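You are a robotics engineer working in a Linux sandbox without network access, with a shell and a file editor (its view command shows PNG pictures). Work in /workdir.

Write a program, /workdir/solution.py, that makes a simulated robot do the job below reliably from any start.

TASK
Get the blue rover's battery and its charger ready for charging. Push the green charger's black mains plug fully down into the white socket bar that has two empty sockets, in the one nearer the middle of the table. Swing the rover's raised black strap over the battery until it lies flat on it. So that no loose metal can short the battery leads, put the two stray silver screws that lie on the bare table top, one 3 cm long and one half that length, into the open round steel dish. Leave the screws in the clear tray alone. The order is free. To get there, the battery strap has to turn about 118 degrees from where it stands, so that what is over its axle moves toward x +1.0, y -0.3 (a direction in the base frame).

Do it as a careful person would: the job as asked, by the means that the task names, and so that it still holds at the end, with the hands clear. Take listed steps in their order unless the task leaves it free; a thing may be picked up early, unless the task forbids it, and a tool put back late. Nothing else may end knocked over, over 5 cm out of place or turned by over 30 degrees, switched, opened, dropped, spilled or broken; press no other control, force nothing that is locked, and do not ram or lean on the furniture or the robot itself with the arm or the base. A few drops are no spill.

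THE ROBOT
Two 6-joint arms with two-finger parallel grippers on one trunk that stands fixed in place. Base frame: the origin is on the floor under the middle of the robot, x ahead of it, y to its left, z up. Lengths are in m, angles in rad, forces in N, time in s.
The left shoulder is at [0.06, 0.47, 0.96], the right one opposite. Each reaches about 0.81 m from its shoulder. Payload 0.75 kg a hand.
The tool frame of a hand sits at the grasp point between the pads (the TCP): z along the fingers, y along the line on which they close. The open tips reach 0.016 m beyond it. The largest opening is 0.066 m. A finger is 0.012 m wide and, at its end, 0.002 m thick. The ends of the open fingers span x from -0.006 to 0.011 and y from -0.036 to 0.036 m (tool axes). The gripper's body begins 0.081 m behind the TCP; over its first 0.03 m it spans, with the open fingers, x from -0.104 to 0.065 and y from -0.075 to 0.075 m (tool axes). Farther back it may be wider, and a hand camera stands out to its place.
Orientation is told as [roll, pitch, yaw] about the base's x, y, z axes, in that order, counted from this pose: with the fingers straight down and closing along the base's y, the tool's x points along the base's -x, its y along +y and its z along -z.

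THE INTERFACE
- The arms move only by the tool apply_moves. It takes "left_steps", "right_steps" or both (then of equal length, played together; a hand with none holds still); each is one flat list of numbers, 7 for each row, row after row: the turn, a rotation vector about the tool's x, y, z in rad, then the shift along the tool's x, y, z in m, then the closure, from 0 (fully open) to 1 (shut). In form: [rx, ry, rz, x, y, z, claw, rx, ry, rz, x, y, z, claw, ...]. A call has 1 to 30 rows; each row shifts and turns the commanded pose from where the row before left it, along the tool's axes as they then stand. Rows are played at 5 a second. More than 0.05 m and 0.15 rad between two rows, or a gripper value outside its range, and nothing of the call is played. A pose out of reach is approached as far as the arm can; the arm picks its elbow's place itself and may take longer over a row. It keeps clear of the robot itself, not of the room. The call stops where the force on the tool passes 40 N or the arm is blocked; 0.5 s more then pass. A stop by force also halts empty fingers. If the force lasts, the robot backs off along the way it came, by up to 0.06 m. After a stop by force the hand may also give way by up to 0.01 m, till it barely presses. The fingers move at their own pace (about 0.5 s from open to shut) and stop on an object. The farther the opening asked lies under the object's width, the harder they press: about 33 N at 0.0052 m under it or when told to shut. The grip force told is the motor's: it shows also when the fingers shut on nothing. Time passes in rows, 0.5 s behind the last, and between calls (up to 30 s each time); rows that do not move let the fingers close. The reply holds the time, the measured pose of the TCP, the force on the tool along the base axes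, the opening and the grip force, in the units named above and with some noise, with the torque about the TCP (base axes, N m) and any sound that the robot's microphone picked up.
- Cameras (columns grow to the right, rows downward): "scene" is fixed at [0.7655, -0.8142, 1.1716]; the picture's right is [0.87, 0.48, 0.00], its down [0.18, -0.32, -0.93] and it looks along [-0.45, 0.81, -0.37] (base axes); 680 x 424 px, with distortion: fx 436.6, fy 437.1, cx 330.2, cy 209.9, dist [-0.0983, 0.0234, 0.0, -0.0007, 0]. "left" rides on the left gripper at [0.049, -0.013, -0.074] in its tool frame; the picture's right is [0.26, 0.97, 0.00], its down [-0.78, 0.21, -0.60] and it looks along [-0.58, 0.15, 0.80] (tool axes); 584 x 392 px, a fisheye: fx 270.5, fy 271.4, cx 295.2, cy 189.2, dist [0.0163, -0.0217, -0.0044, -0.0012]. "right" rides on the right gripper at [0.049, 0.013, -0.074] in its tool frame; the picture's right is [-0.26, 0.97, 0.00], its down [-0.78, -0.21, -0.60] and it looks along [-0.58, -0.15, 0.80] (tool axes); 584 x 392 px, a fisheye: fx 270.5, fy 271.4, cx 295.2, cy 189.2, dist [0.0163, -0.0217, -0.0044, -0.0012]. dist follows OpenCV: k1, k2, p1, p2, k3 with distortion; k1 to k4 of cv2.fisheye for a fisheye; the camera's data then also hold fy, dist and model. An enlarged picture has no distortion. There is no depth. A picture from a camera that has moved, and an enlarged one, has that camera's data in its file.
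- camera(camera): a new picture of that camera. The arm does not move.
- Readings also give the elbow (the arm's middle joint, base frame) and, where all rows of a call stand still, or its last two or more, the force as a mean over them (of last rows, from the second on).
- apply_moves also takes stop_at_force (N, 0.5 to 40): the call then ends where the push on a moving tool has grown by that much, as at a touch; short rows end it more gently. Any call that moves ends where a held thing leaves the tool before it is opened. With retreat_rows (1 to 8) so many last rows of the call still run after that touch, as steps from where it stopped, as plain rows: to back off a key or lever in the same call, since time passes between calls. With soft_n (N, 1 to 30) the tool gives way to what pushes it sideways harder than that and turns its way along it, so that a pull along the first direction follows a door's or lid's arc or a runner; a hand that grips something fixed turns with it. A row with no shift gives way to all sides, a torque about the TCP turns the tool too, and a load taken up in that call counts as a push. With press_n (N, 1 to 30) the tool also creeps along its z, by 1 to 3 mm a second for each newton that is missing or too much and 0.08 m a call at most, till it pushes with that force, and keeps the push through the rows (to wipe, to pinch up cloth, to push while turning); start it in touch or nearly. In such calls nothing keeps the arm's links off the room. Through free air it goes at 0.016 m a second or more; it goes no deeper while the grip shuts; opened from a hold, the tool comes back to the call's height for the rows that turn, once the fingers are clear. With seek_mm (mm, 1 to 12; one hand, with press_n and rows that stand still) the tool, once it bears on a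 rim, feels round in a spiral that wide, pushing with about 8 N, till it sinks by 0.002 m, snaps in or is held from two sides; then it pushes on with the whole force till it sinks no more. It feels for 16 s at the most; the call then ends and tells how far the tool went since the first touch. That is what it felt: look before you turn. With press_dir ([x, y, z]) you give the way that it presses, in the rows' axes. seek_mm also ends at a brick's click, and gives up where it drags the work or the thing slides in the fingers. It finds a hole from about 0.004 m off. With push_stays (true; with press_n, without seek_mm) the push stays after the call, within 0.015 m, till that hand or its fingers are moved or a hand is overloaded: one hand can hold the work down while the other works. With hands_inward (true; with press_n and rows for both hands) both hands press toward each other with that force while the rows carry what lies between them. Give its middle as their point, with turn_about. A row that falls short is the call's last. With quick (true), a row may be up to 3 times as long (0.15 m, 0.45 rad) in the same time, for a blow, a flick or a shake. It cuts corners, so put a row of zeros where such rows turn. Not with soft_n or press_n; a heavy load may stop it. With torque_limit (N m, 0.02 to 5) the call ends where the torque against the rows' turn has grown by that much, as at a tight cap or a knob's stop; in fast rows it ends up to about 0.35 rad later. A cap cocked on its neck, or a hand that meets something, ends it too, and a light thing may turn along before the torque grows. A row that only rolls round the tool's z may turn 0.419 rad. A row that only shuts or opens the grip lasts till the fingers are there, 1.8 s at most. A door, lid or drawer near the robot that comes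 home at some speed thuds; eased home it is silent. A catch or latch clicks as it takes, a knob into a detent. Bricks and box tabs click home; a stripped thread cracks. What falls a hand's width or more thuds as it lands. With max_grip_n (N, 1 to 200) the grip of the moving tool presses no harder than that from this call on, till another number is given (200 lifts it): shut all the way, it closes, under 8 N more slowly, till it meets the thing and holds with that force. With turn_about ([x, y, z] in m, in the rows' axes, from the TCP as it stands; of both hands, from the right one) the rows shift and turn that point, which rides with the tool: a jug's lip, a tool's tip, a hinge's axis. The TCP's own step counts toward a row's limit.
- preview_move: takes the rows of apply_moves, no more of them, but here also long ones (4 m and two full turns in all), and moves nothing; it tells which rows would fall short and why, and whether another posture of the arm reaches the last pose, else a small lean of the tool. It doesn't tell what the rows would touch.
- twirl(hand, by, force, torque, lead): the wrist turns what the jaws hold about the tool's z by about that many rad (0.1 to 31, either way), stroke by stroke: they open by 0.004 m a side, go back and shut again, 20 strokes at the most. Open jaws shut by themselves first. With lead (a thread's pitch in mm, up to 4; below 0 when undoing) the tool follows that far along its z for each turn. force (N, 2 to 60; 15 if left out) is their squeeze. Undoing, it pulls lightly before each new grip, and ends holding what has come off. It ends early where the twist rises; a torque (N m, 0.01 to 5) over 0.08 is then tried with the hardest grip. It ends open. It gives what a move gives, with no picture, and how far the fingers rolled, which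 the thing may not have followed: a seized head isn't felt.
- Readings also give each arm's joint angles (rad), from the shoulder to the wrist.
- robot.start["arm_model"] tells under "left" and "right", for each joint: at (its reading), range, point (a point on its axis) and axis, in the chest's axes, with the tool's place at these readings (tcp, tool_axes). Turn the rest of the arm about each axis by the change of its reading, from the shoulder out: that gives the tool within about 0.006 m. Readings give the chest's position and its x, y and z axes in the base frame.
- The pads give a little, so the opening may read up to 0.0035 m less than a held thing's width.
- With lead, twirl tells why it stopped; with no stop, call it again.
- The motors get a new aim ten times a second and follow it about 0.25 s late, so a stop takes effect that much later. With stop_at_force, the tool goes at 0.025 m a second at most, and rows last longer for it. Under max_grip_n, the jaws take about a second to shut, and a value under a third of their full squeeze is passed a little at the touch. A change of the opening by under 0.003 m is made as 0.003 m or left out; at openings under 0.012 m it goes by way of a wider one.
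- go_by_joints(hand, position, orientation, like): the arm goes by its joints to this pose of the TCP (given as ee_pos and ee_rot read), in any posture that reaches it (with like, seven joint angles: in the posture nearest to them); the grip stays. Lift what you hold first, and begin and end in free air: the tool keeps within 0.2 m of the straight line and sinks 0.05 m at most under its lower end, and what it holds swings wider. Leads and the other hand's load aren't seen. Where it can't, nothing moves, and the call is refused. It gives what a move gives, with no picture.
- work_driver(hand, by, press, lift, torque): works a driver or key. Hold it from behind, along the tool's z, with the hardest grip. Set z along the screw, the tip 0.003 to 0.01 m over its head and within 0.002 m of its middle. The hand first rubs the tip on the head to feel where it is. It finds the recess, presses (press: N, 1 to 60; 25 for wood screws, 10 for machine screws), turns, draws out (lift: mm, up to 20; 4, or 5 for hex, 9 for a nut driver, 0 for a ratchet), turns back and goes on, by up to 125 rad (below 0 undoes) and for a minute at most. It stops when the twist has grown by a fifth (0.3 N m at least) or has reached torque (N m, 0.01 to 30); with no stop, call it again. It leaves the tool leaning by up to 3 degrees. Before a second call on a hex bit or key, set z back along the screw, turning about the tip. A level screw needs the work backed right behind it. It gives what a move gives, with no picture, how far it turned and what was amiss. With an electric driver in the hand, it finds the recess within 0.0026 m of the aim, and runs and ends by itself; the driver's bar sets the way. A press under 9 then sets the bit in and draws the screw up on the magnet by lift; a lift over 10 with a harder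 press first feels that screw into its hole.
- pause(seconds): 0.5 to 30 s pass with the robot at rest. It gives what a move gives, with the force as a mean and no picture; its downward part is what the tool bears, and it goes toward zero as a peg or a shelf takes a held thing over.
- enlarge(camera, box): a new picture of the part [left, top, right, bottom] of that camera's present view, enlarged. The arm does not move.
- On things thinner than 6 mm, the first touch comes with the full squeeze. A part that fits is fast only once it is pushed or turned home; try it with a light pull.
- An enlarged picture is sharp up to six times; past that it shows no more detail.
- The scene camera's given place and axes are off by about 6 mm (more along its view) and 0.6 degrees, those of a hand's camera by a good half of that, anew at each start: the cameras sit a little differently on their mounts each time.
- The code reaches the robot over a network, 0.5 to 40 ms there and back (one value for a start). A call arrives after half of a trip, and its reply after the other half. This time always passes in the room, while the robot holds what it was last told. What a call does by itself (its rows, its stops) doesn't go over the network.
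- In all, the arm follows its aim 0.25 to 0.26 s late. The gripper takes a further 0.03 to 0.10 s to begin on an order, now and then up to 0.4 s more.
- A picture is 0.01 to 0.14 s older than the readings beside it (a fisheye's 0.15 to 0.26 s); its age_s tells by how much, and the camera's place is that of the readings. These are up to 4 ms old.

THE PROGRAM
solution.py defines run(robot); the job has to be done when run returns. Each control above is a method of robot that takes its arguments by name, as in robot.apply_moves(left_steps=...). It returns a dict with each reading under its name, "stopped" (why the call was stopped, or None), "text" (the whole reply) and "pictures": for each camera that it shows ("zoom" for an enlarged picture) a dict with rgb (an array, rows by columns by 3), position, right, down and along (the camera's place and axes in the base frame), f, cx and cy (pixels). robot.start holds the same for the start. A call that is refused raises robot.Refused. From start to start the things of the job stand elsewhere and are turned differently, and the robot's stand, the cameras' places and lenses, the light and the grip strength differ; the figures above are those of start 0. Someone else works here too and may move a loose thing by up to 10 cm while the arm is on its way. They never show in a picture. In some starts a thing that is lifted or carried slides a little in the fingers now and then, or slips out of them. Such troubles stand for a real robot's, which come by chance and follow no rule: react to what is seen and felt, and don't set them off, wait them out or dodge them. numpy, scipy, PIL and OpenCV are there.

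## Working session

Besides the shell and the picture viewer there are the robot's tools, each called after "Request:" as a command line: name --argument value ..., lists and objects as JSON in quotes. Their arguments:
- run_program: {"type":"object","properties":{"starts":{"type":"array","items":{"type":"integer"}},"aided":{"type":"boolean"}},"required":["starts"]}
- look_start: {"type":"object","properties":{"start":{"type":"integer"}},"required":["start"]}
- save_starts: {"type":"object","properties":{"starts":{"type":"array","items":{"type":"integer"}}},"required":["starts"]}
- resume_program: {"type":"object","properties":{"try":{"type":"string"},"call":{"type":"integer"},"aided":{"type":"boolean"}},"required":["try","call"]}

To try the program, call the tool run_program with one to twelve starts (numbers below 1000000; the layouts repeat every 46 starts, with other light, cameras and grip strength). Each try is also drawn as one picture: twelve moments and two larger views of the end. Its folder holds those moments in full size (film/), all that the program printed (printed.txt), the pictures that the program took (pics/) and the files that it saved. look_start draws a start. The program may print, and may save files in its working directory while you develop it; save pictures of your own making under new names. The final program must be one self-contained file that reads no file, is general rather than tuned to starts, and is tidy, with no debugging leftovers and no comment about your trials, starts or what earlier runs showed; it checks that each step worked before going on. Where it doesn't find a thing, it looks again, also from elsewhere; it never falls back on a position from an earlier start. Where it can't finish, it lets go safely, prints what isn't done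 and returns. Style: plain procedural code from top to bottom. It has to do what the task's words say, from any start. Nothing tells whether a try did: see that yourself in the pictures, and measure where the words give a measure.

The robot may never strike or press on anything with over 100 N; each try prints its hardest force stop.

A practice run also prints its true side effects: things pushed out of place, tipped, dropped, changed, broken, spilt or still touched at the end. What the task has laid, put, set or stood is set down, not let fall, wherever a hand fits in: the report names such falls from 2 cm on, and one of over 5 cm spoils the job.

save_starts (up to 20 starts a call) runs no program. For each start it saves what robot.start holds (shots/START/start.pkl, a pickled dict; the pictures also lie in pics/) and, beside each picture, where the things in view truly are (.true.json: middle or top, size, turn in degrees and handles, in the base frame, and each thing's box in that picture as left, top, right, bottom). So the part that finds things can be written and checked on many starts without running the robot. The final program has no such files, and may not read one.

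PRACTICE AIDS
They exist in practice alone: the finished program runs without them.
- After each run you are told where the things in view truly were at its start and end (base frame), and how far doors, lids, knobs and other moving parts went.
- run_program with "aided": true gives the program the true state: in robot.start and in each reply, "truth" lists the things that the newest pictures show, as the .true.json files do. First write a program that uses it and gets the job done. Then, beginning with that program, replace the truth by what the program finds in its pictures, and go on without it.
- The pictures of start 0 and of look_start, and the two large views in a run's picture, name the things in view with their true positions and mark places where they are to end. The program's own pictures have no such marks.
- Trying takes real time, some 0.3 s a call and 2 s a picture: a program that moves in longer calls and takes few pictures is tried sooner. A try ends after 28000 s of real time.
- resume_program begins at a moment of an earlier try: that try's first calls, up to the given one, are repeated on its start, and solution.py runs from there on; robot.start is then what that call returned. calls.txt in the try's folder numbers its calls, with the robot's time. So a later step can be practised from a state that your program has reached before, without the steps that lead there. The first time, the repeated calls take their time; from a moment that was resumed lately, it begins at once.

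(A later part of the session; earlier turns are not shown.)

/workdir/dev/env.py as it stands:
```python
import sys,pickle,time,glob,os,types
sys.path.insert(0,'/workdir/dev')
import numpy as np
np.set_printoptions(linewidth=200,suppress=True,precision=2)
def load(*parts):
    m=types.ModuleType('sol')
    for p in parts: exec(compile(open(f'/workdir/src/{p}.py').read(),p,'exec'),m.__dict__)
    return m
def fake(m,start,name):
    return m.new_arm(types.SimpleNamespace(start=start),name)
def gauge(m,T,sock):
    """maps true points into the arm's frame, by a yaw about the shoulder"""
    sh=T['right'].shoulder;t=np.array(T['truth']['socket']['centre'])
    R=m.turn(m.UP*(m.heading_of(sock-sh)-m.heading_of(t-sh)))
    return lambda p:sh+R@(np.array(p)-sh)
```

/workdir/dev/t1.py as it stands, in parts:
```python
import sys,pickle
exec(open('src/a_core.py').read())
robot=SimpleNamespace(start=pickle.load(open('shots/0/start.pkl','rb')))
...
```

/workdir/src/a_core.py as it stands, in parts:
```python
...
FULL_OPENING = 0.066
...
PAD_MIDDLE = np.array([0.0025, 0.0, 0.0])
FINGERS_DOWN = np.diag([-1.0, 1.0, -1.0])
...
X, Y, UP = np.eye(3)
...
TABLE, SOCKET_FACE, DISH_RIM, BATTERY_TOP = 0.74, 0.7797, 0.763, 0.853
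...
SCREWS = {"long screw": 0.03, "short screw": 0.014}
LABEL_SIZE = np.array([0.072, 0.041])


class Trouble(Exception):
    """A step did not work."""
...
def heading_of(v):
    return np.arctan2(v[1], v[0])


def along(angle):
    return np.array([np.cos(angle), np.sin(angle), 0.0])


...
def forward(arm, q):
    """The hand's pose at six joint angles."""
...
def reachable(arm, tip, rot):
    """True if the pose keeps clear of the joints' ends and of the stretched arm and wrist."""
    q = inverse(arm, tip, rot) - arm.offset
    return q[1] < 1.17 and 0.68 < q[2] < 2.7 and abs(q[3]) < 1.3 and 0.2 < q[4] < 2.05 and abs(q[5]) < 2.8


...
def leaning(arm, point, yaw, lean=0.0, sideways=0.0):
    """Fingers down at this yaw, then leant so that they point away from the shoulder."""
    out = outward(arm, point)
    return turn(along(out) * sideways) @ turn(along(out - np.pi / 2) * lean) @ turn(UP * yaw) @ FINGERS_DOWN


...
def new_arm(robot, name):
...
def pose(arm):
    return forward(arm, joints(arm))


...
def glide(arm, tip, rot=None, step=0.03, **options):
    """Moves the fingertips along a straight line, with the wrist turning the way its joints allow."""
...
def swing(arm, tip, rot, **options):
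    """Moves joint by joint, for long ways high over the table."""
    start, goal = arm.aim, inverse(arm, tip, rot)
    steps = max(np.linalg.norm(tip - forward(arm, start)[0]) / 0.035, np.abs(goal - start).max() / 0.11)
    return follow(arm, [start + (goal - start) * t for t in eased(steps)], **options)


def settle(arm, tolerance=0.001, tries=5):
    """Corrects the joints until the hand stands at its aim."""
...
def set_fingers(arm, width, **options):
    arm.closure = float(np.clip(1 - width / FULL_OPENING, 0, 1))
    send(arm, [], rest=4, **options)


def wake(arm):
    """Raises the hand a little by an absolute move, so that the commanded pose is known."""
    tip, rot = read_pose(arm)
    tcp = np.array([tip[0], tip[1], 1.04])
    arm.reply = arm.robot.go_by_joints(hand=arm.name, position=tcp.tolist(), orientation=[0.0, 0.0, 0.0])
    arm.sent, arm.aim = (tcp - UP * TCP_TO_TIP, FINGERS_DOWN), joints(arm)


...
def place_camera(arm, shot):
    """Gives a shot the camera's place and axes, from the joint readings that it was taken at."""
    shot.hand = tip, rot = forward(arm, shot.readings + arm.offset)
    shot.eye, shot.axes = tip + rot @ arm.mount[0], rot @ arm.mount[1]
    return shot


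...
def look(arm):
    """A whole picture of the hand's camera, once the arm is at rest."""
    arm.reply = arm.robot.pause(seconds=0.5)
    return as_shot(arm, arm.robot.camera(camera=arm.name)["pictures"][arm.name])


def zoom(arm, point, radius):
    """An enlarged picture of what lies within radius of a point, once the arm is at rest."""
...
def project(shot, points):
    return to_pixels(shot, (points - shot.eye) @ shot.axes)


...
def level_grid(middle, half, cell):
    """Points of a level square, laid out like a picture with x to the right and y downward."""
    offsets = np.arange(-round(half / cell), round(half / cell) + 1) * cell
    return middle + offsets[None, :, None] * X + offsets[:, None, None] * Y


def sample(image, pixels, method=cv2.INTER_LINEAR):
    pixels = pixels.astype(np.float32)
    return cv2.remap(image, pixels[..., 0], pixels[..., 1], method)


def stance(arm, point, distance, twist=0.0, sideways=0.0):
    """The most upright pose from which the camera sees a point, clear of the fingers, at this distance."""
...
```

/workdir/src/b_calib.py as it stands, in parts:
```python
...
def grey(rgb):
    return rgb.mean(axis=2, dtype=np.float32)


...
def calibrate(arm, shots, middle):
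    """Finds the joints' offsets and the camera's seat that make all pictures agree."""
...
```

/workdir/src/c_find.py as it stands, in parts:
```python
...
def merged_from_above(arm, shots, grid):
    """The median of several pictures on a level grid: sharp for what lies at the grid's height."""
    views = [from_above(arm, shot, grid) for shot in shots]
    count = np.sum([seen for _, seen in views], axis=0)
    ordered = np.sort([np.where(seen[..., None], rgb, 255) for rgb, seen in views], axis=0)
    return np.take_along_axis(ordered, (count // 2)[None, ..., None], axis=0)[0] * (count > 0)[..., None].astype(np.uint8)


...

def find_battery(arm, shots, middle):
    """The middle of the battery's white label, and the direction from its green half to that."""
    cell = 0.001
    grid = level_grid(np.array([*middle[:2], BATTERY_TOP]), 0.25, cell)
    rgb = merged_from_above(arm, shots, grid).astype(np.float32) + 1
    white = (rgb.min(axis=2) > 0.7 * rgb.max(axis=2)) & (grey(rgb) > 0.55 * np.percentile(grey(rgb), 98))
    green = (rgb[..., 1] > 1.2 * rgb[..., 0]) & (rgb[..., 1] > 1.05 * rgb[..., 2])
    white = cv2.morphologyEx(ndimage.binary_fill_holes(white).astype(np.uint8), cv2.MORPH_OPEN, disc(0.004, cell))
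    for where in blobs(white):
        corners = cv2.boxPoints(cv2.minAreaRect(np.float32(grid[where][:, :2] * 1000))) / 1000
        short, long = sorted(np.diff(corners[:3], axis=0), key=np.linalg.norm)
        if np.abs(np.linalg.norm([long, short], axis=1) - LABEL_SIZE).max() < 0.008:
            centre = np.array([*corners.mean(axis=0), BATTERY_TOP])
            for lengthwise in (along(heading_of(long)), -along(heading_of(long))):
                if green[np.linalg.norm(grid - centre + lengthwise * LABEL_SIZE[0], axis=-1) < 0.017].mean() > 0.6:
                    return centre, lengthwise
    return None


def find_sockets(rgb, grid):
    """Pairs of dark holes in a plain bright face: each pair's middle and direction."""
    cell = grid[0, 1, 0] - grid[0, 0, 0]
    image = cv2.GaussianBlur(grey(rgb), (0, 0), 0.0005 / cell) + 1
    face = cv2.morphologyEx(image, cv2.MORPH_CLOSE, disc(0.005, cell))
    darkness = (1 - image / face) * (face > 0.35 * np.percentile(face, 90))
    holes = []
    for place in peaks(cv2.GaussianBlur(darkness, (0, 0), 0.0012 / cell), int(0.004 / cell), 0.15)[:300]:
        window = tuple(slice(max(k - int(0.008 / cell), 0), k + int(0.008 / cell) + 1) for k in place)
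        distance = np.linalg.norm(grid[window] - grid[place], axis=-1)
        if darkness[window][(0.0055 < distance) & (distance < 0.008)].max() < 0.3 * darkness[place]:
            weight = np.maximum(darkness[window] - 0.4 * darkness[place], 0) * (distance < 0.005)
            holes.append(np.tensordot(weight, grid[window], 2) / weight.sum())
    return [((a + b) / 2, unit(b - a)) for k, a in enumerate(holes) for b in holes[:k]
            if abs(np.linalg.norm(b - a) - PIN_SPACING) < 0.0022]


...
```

View /workdir/dev/a.png

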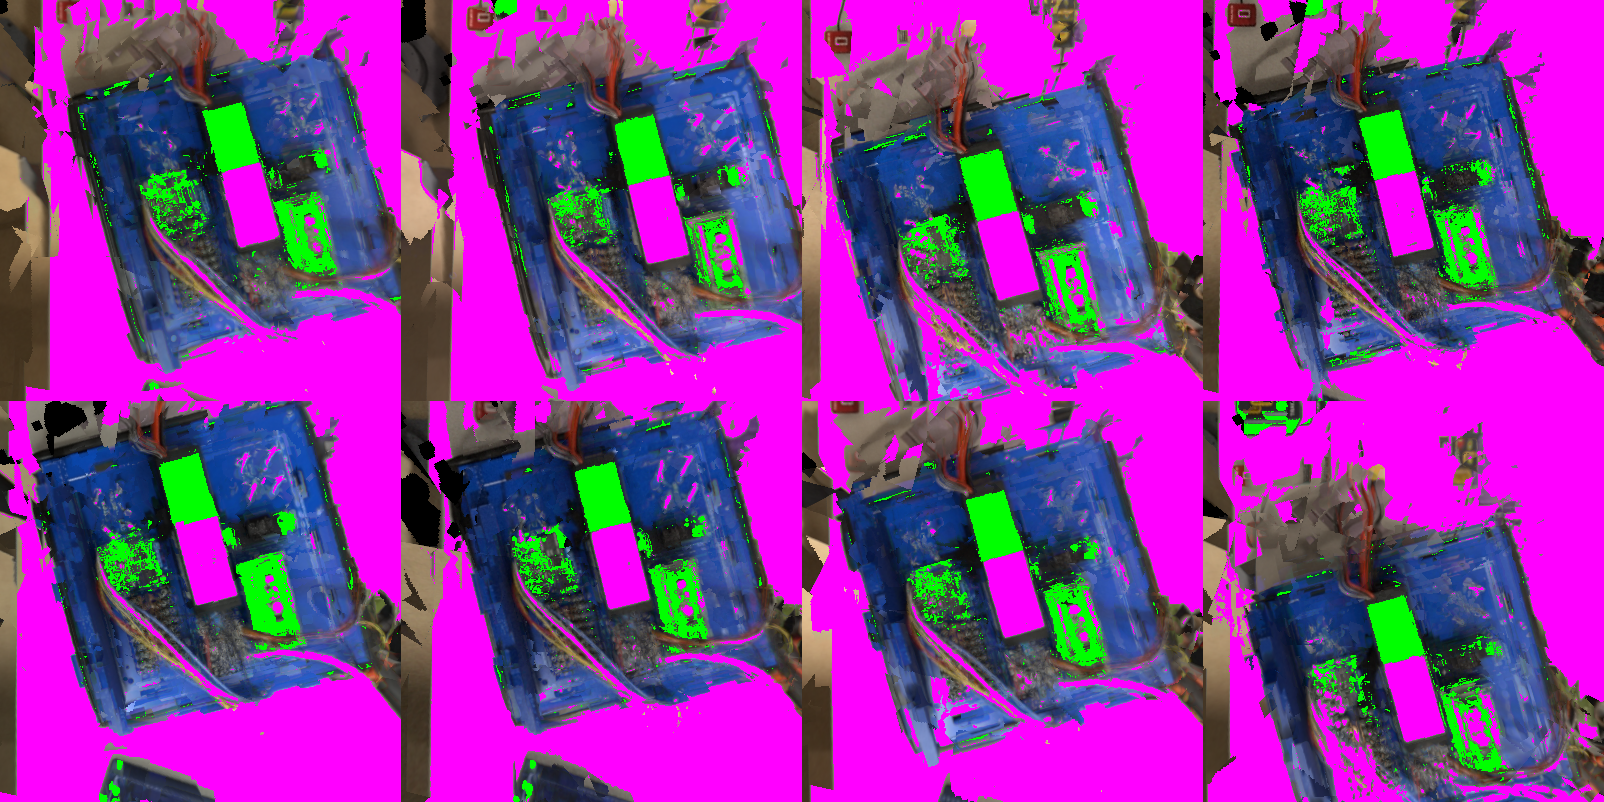

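```bash
cd /workdir && python3 - <<'EOF'
s=open('src/c_find.py').read()
a=s.index('def find_battery');b=s.index('def find_sockets')
s=s[:a]+'''def is_green(rgb):
    return (rgb[..., 1] > 1.2 * rgb[..., 0] + 2) & (rgb[..., 1] > 1.05 * rgb[..., 2])


def find_battery(arm, shots, middle):
    """Where the green and white halves of the battery's label meet, and the direction toward the white."""
    cell = 0.0015
    grid = level_grid(np.array([*middle[:2], BATTERY_TOP]), 0.27, cell)
    rgb = merged_from_above(arm, shots, grid)
    white = np.float32((rgb.min(axis=2) > 0.7 * rgb.max(axis=2)) & (grey(rgb) > 0.55 * np.percentile(grey(rgb), 98)))
    green = np.float32(is_green(rgb))
    offsets = level_grid(np.zeros(3), 0.09, cell)
    best = 1.3, None
    for angle in np.radians(np.arange(0, 360, 2)):
        score = 0
        for mask, length in ((white, LABEL_WHITE), (green, -LABEL_GREEN)):
            beyond = np.maximum(np.abs(offsets @ along(angle) - length / 2) - abs(length) / 2,
                                np.abs(offsets @ along(angle + np.pi / 2)) - LABEL_WIDTH / 2)
            inside, border = beyond < 0, (0 <= beyond) & (beyond < 0.006)
            score = score + cv2.filter2D(mask, -1, inside / inside.sum() - border / border.sum())
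        if score.max() > best[0]:
            best = score.max(), (grid.reshape(-1, 3)[score.argmax()], along(angle))
    return best[1]


'''+s[b:]
open('src/c_find.py','w').write(s)
s=open('src/a_core.py').read()
s=s.replace("LABEL_SIZE = np.array([0.072, 0.041])\n","LABEL_WHITE, LABEL_GREEN, LABEL_WIDTH = 0.08, 0.06, 0.042\nHINGE_ALONG, HINGE_ACROSS = -0.01, -0.0246\n")
open('src/a_core.py','w').write(s)
EOF
cat > src/d_strap.py <<'EOF'


# ---------------------------------------------------------------- getting to know the bench

# Places to look at: x, y, height, the hand's twist and its sideways lean.
LEFT_TOUR = [(0.40, 0.10, 0.78, 0.3, 0.0), (0.55, 0.08, 0.78, -0.5, -0.2), (0.55, 0.20, 0.84, 1.0, 0.25),
             (0.55, 0.32, 0.84, 1.5, -0.2), (0.42, 0.34, 0.84, 0.5, 0.3), (0.45, 0.28, 0.88, -0.6, -0.3),
             (0.62, 0.28, 0.85, -1.1, 0.2), (0.58, 0.50, 0.84, 0.0, -0.25), (0.50, 0.27, 0.84, 0.3, 0.0)]
RIGHT_TOUR = [(0.42, -0.10, 0.74, 0.0, 0.25), (0.42, -0.26, 0.74, -1.0, -0.2), (0.42, -0.42, 0.74, 0.2, 0.3),
              (0.56, -0.42, 0.74, 1.2, -0.25), (0.70, -0.42, 0.74, 0.3, 0.2), (0.70, -0.26, 0.74, -0.7, 0.0),
              (0.56, -0.26, 0.74, -1.3, 0.3), (0.56, -0.10, 0.74, 0.0, -0.3), (0.70, -0.10, 0.74, 0.7, 0.2),
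              (0.66, 0.04, 0.74, 0.0, 0.0), (0.52, 0.04, 0.74, 1.0, 0.2)]


def tour(arm, places, twist_sign=1):
    shots = []
    for *point, twist, sideways in places:
        goal = stance(arm, np.array(point), 0.29, twist * twist_sign, sideways * twist_sign)
        if goal is not None:
            swing(arm, *goal)
            shots.append(look(arm))
    return shots


def calibrated_tour(arm, places):
    """Tours the bench until the arm is calibrated, and returns the pictures."""
    shots = []
    for twist_sign in (1, -1):
        shots += tour(arm, places, twist_sign)
        if calibrate(arm, shots, np.mean(places, axis=0)[:3] + UP * 0.01):
            return [place_camera(arm, shot) for shot in shots]
    raise Trouble(f"the {arm.name} hand's pictures do not fit together")


def park(arm):
    """Lifts the hand and takes it aside, clear of the bench's things and of the other arm."""
    tip, rot = forward(arm, arm.aim)
    if tip[2] < 0.9 - 0.06 * arm.side:
        glide(arm, tip - rot[:, 2] * 0.02 + UP * 0.07)
    swing(arm, np.array([0.33, -0.45 * arm.side, 1.03]), FINGERS_DOWN)


# ---------------------------------------------------------------- the strap

def upright_enough(arm, points, yaw):
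    """The most upright hand at this yaw that reaches all these points."""
    for lean in np.arange(0.25, 0.9, 0.05):
        rot = leaning(arm, points[0], yaw, lean)
        if all(reachable(arm, point, rot) for point in points):
            return rot
    raise Trouble("out of reach")


def push_strap(arm, hinge, across, depth):
    """Comes down behind the strap, sweeps it over with the fingertips and presses it flat."""
    behind = hinge - across * 0.052 + UP * 0.033
    arc = [hinge + 0.033 * (across * np.cos(angle) + UP * np.sin(angle)) for angle in np.radians([90, 65, 40, 20])]
    pressed = hinge + across * 0.033 - UP * depth
    rot = upright_enough(arm, [behind, behind + UP * 0.06, pressed, pressed + UP * 0.07], heading_of(across))
    centred = -rot @ PAD_MIDDLE
    swing(arm, behind + centred + UP * 0.06, rot)
    set_fingers(arm, 0.006)
    settle(arm, 0.002)
    glide(arm, behind + centred, step=0.015)
    for point in arc:
        glide(arm, point + centred, step=0.008, free=False)
        DBG('arc', ((pose(arm)[0] - centred - hinge) @ np.array([across, np.cross(UP, across), UP]).T * 1000).round(1), arm.reply['left_wrist_force'], arm.reply['stopped'])
    glide(arm, pressed + centred, step=0.004, free=False, rest=3)
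    DBG('press', ((pose(arm)[0] - centred - hinge) @ np.array([across, np.cross(UP, across), UP]).T * 1000).round(1), arm.reply['left_wrist_force'], arm.reply['stopped'], arm.reply['text'][-200:])
    height = pose(arm)[0][2] - hinge[2]
    glide(arm, pressed + centred + UP * 0.07, step=0.015)
    set_fingers(arm, FULL_OPENING)
    return height


def fold_strap(arm):
    shots = calibrated_tour(arm, LEFT_TOUR)
    battery = find_battery(arm, shots, np.mean(LEFT_TOUR, axis=0))
    if battery is None:
        raise Trouble("the battery was not found")
    seam, lengthwise = battery
    across = np.cross(lengthwise, UP)
    hinge = seam + lengthwise * HINGE_ALONG + across * HINGE_ACROSS
    DBG('hinge', hinge, heading_of(lengthwise))
    push_strap(arm, hinge, across, 0.008)
    for tw, sw in ((0, 0), (0.6, 0.4)):
        swing(arm, *stance(arm, seam, 0.22, tw, sw))
        KEEP('strap', zoom(arm, seam, 0.06), seam, lengthwise)
EOF
cat > src/z_test.py <<'EOF'


def run(robot):
    left, right = new_arm(robot, "left"), new_arm(robot, "right")
    wake(left); wake(right)
    fold_strap(left)
    park(left)
    KEEP('arm', left)
EOF
cat > dev/wrap.py <<'EOF'


_inner_run = run
_KEPT = []
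def DBG(*a):
    print(*[np.round(v, 4) if isinstance(v, (np.ndarray, float)) else v for v in a])
def KEEP(tag, *a):
    import copy
    def strip(v):
        if isinstance(v, SimpleNamespace) and hasattr(v, 'robot'):
            return SimpleNamespace(**{k: copy.deepcopy(x) for k, x in vars(v).items() if k not in ('robot', 'reply')})
        return v
    _KEPT.append((tag, len(CALLS), *map(strip, a)))
def run(robot):
    import pickle
    np.set_printoptions(suppress=True, linewidth=200)
    log = []
    class Tap:
        start = robot.start
        Refused = robot.Refused
        truth = {t['name']: t for t in robot.start.get('truth', [])}
        def __getattr__(self, name):
            def call(**k):
                r = getattr(robot, name)(**k)
                for t in r.get('truth', []) or []: Tap.truth[t['name']] = t
                log.append((name, k, {a: b for a, b in r.items() if a != 'pictures'}))
                return r
            return call
    global CALLS, TRUTH
    CALLS = log
    TRUTH = Tap.truth
    try:
        _inner_run(Tap())
    finally:
        pickle.dump((robot.start, log, Tap.truth, _KEPT), open('calls.pkl', 'wb'))
EOF
cat > dev/build.sh <<'EOF'
cd /workdir && cat src/a_core.py src/b_calib.py src/c_find.py src/d_strap.py $(ls src/e_*.py src/f_*.py 2>/dev/null) src/${1:-z_test}.py dev/wrap.py > solution.py && python3 -m py_compile solution.py
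EOF
sh dev/build.sh; rm -rf runs/004_* ; df -h /workdir | tail -1
```

```text
/dev/vda        252G  2.5G   79G   4% /
```

Request:
run_program --starts '[0,3]' --aided true

```text
start 0: the program ran to its end; ended at 76 s after 48 calls; force stops 0; side effects: none; picture: runs/008_start0/film.png
truly, at the start (base frame, m): battery charger plug middle [0.516, -0.228, 0.761], turned -20.0 degrees; socket middle [0.402, -0.31, 0.768], turned 90.0 degrees; battery strap middle [0.522, 0.259, 0.88], turned to 120.0 degrees (shut -3.0, open 170.0); long screw middle [0.581, -0.152, 0.742], turned -73.0 degrees; steel parts dish middle [0.619, -0.243, 0.752], turned 154.0 degrees; short screw middle [0.492, -0.411, 0.742], turned 83.0 degrees; balance wire middle [0.5, 0.121, 0.798]; balance wire middle [0.503, 0.119, 0.799]; balance wire middle [0.506, 0.118, 0.798]; balance wire middle [0.508, 0.118, 0.798]; balance board middle [0.39, 0.055, 0.744], turned 90.0 degrees; start button middle [0.457, -0.038, 0.788], slid to -0.0 (shut 0.0, open 0.002); balance board lead middle [0.394, 0.011, 0.746]; battery power lead middle [0.534, 0.092, 0.799]; battery return lead middle [0.545, 0.09, 0.796]; charger mode switch middle [0.457, -0.08, 0.789], slid to 0.0 (shut 0.0, open 0.01)
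truly, at the end (base frame, m): battery charger plug middle [0.516, -0.228, 0.761], turned -20.0 degrees; socket middle [0.402, -0.31, 0.768], turned 90.0 degrees; battery strap middle [0.568, 0.246, 0.852], turned to -0.4 degrees (shut -3.0, open 170.0); long screw middle [0.581, -0.152, 0.742], turned -73.0 degrees; steel parts dish middle [0.619, -0.243, 0.752], turned 154.0 degrees; short screw middle [0.492, -0.411, 0.742], turned 83.0 degrees; slotted wall panel middle [0.457, 0.332, 0.849], turned 76.0 degrees; charge current dial middle [0.458, -0.121, 0.793], turned to 0.0 degrees (shut 0.0, open 180.0); charger mode switch middle [0.457, -0.08, 0.789], slid to 0.0 (shut 0.0, open 0.01); battery charger middle [0.435, -0.085, 0.762], turned 90.0 degrees; start button middle [0.457, -0.038, 0.788], slid to -0.0 (shut 0.0, open 0.002); caster nut middle [0.572, 0.389, 0.827], turned 76.0 degrees; motor nut middle [0.468, 0.235, 0.827], turned 76.0 degrees; motor nut middle [0.501, 0.258, 0.827], turned 76.0 degrees; test button middle [0.594, 0.378, 0.835], slid to -0.0 (shut 0.0, open 0.001); battery charger cord middle [0.499, -0.24, 0.754]
truly, parts that move: battery strap turns from -3 (shut) to 170 (open) degrees: 120 at the start, -0.4 to 120 on the way, -0.4 at the end; start button slides from 0 (shut) to 2 (open) mm: -0 at the start, -0 to -0 on the way, -0 at the end; charger mode switch slides from 0 (shut) to 10 (open) mm: 0 at the start, 0 to 0 on the way, 0 at the end; drive wheel turns from 0 (shut) to 360 (open) degrees: 0 at the start, 0 to 0 on the way, 0 at the end; charge current dial turns from 0 (shut) to 180 (open) degrees: 0 at the start, 0 to 0 on the way, 0 at the end; drive wheel turns from 0 (shut) to 360 (open) degrees: 0 at the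 start, 0 to 0 on the way, 0 at the end; drive wheel turns from 0 (shut) to 360 (open) degrees: 0 at the start, 0 to 0 on the way, 0 at the end; organiser lid turns from 0 (shut) to 92 (open) degrees: 91 at the start, 91 to 91 on the way, 91 at the end
hinge [0.5349 0.253  0.853 ] 1.2915
arc [-0.3  0.2 32.9] [-17.8, 7.6, -2.5] None
arc [14.2 -0.9 29.6] [-18.2, 6.8, -3.0] None
arc [25.6 -0.4 21.1] [-19.2, 8.0, -2.4] None
arc [30.9 -0.3 10.9] [-17.5, 7.3, 0.8] None
press [33.2 -0.4  4.6] [-6.6, 2.3, 21.0] None : [0.109, -0.413, 1.2559]
left joints allow a turn about the tool's z of: [3.142, -2.793]
chest position: [-0.0007, 0.0001, 0.96]
chest axes: [[1.0, 0.0, 0.0007], [0.0, 1.0, 0.0], [-0.0007, 0.0, 1.0]]

start 3: the program ran to its end; ended at 81 s after 50 calls; force stops 0; side effects: none; picture: runs/008_start3/film.png
truly, at the start (base frame, m): battery charger plug middle [0.48, -0.364, 0.761], turned 118.0 degrees; socket middle [0.352, -0.36, 0.768], turned 90.0 degrees; battery strap middle [0.472, 0.209, 0.88], turned to 120.0 degrees (shut -3.0, open 170.0); long screw middle [0.54, -0.081, 0.742], turned 144.0 degrees; steel parts dish middle [0.577, -0.263, 0.752], turned -128.0 degrees; short screw middle [0.548, -0.382, 0.742], turned -9.0 degrees; balance wire middle [0.45, 0.071, 0.798]; balance wire middle [0.453, 0.069, 0.799]; balance wire middle [0.456, 0.068, 0.798]; motor nut middle [0.417, 0.186, 0.827], turned 75.0 degrees; balance wire middle [0.458, 0.068, 0.798]; battery power lead middle [0.484, 0.042, 0.799]; battery return lead middle [0.495, 0.04, 0.796]; start button middle [0.407, -0.088, 0.788], slid to -0.0 (shut 0.0, open 0.002); balance board middle [0.34, 0.005, 0.744], turned 90.0 degrees; balance board lead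 middle [0.344, -0.039, 0.746]
truly, at the end (base frame, m): battery charger plug middle [0.48, -0.364, 0.761], turned 118.0 degrees; socket middle [0.352, -0.36, 0.768], turned 90.0 degrees; battery strap middle [0.519, 0.196, 0.852], turned to -0.4 degrees (shut -3.0, open 170.0); long screw middle [0.54, -0.081, 0.742], turned 144.0 degrees; steel parts dish middle [0.577, -0.263, 0.752], turned -128.0 degrees; short screw middle [0.548, -0.382, 0.742], turned -9.0 degrees; charge current dial middle [0.408, -0.171, 0.793], turned to 0.0 degrees (shut 0.0, open 180.0); slotted wall panel middle [0.407, 0.282, 0.849], turned 76.0 degrees; charger mode switch middle [0.407, -0.13, 0.789], slid to 0.0 (shut 0.0, open 0.01); battery charger middle [0.385, -0.135, 0.762], turned 90.0 degrees; start button middle [0.407, -0.088, 0.788], slid to -0.0 (shut 0.0, open 0.002); organiser lid middle [0.525, 0.573, 0.818], turned to 91.0 degrees (shut 0.0, open 92.0); battery charger cord middle [0.482, -0.279, 0.753]; motor nut middle [0.427, 0.213, 0.827], turned 76.0 degrees; motor nut middle [0.451, 0.208, 0.827], turned 76.0 degrees; caster nut middle [0.576, 0.325, 0.827], turned 76.0 degrees
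truly, parts that move: battery strap turns from -3 (shut) to 170 (open) degrees: 120 at the start, -0.4 to 120 on the way, -0.4 at the end; start button slides from 0 (shut) to 2 (open) mm: -0 at the start, -0 to -0 on the way, -0 at the end; charge current dial turns from 0 (shut) to 180 (open) degrees: 0 at the start, 0 to 0 on the way, 0 at the end; charger mode switch slides from 0 (shut) to 10 (open) mm: 0 at the start, 0 to 0 on the way, 0 at the end; drive wheel turns from 0 (shut) to 360 (open) degrees: 0 at the start, 0 to 0 on the way, 0 at the end; organiser lid turns from 0 (shut) to 92 (open) degrees: 91 at the start, 91 to 91 on the way, 91 at the end
hinge [0.4884 0.205  0.853 ] 1.2915
arc [ 1.  -1.2 35. ] [-13.7, 7.4, -0.4] None
arc [15.2 -1.3 30.1] [-14.5, 7.5, -1.0] None
arc [26.6 -1.7 22.2] [-14.2, 8.1, -1.4] None
arc [32.  -2.9 11.6] [-15.0, 7.2, 0.7] None
press [35.9 -3.4 10.9] [-5.5, 1.8, 27.5] None [0.1051, -0.4341, 1.2599]
left joints allow a turn about the tool's z of: [3.142, -2.793]
chest position: [-0.0007, -0.0, 0.9601]
chest axes: [[1.0, 0.0, 0.0008], [0.0, 1.0, 0.0], [-0.0008, 0.0, 1.0]]
```

View /workdir/runs/008_start3/film.png

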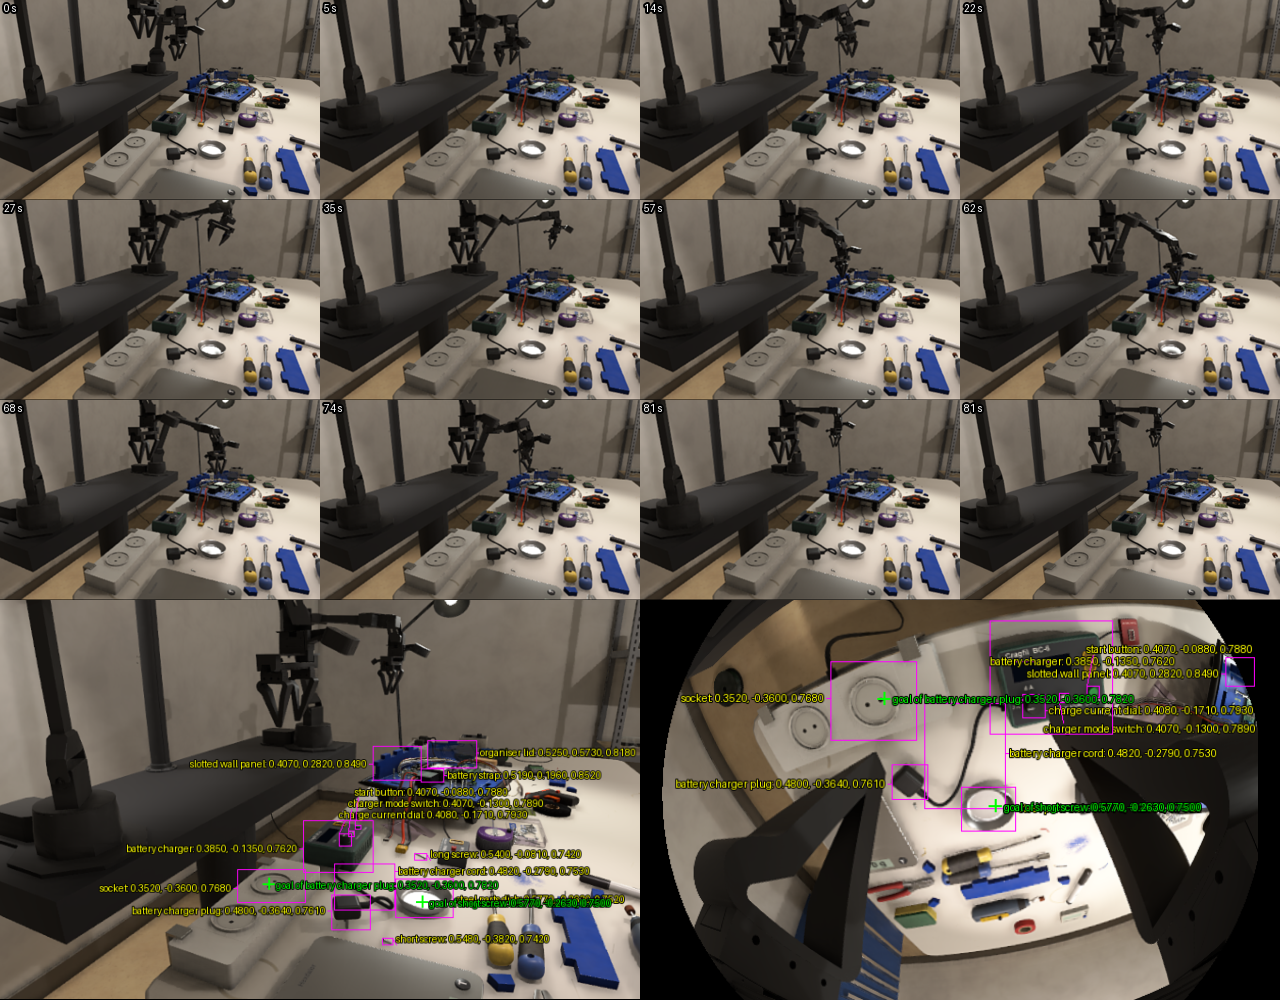

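```bash
cd /workdir && cat > dev/t8.py <<'EOF'
from env import *
import cv2
m=load('a_core','b_calib','c_find')
ims=[]
for d in sys.argv[1:]:
    st,log,tr,K=pickle.load(open(d+'/calls.pkl','rb'))
    for k in K:
        if k[0]=='arm': print(k[2].dbg['x'][:12]*1000,k[2].dbg['corners'].ravel(),k[2].dbg['n'],k[2].extra_lead*1000)
        if k[0]=='strap':
            s,seam,l=k[2:];o=np.arange(-200,200)*0.00025;g=seam+o[None,:,None]*l+o[:,None,None]*np.cross(l,m.UP)
            im=m.sample(s.rgb,m.project(s,g));im[200,::4]=255,0,0;im[::4,200]=255,0,0;ims.append(im)
cv2.imwrite('/workdir/dev/a.png',np.hstack(ims)[...,::-1])
EOF
cd dev && python3 -W ignore t8.py ../runs/008_start0 ../runs/008_start3
```

```text
[  0.    -2.99   5.72  15.69   1.11 -48.17   3.12   0.7   -1.5   -6.42  -4.93   2.28] [210.38 120.88 377.79 159.79] 716 [[ -2.43 -13.03  -9.73  -2.21   7.58   3.18]
 [ -3.97  -1.2  -21.42  -5.74   0.43  -3.53]]
[  0.    -8.56  -5.54 -13.34  15.2   32.65   2.08  -1.58   1.59  -3.99  -0.19  -5.79] [209.88 123.38 381.38 164.62] 931 [[  0.58  -9.96  -8.36  -1.79  10.18   5.63]
 [  2.86  -6.27 -19.72  -7.19   1.84   2.46]]
```

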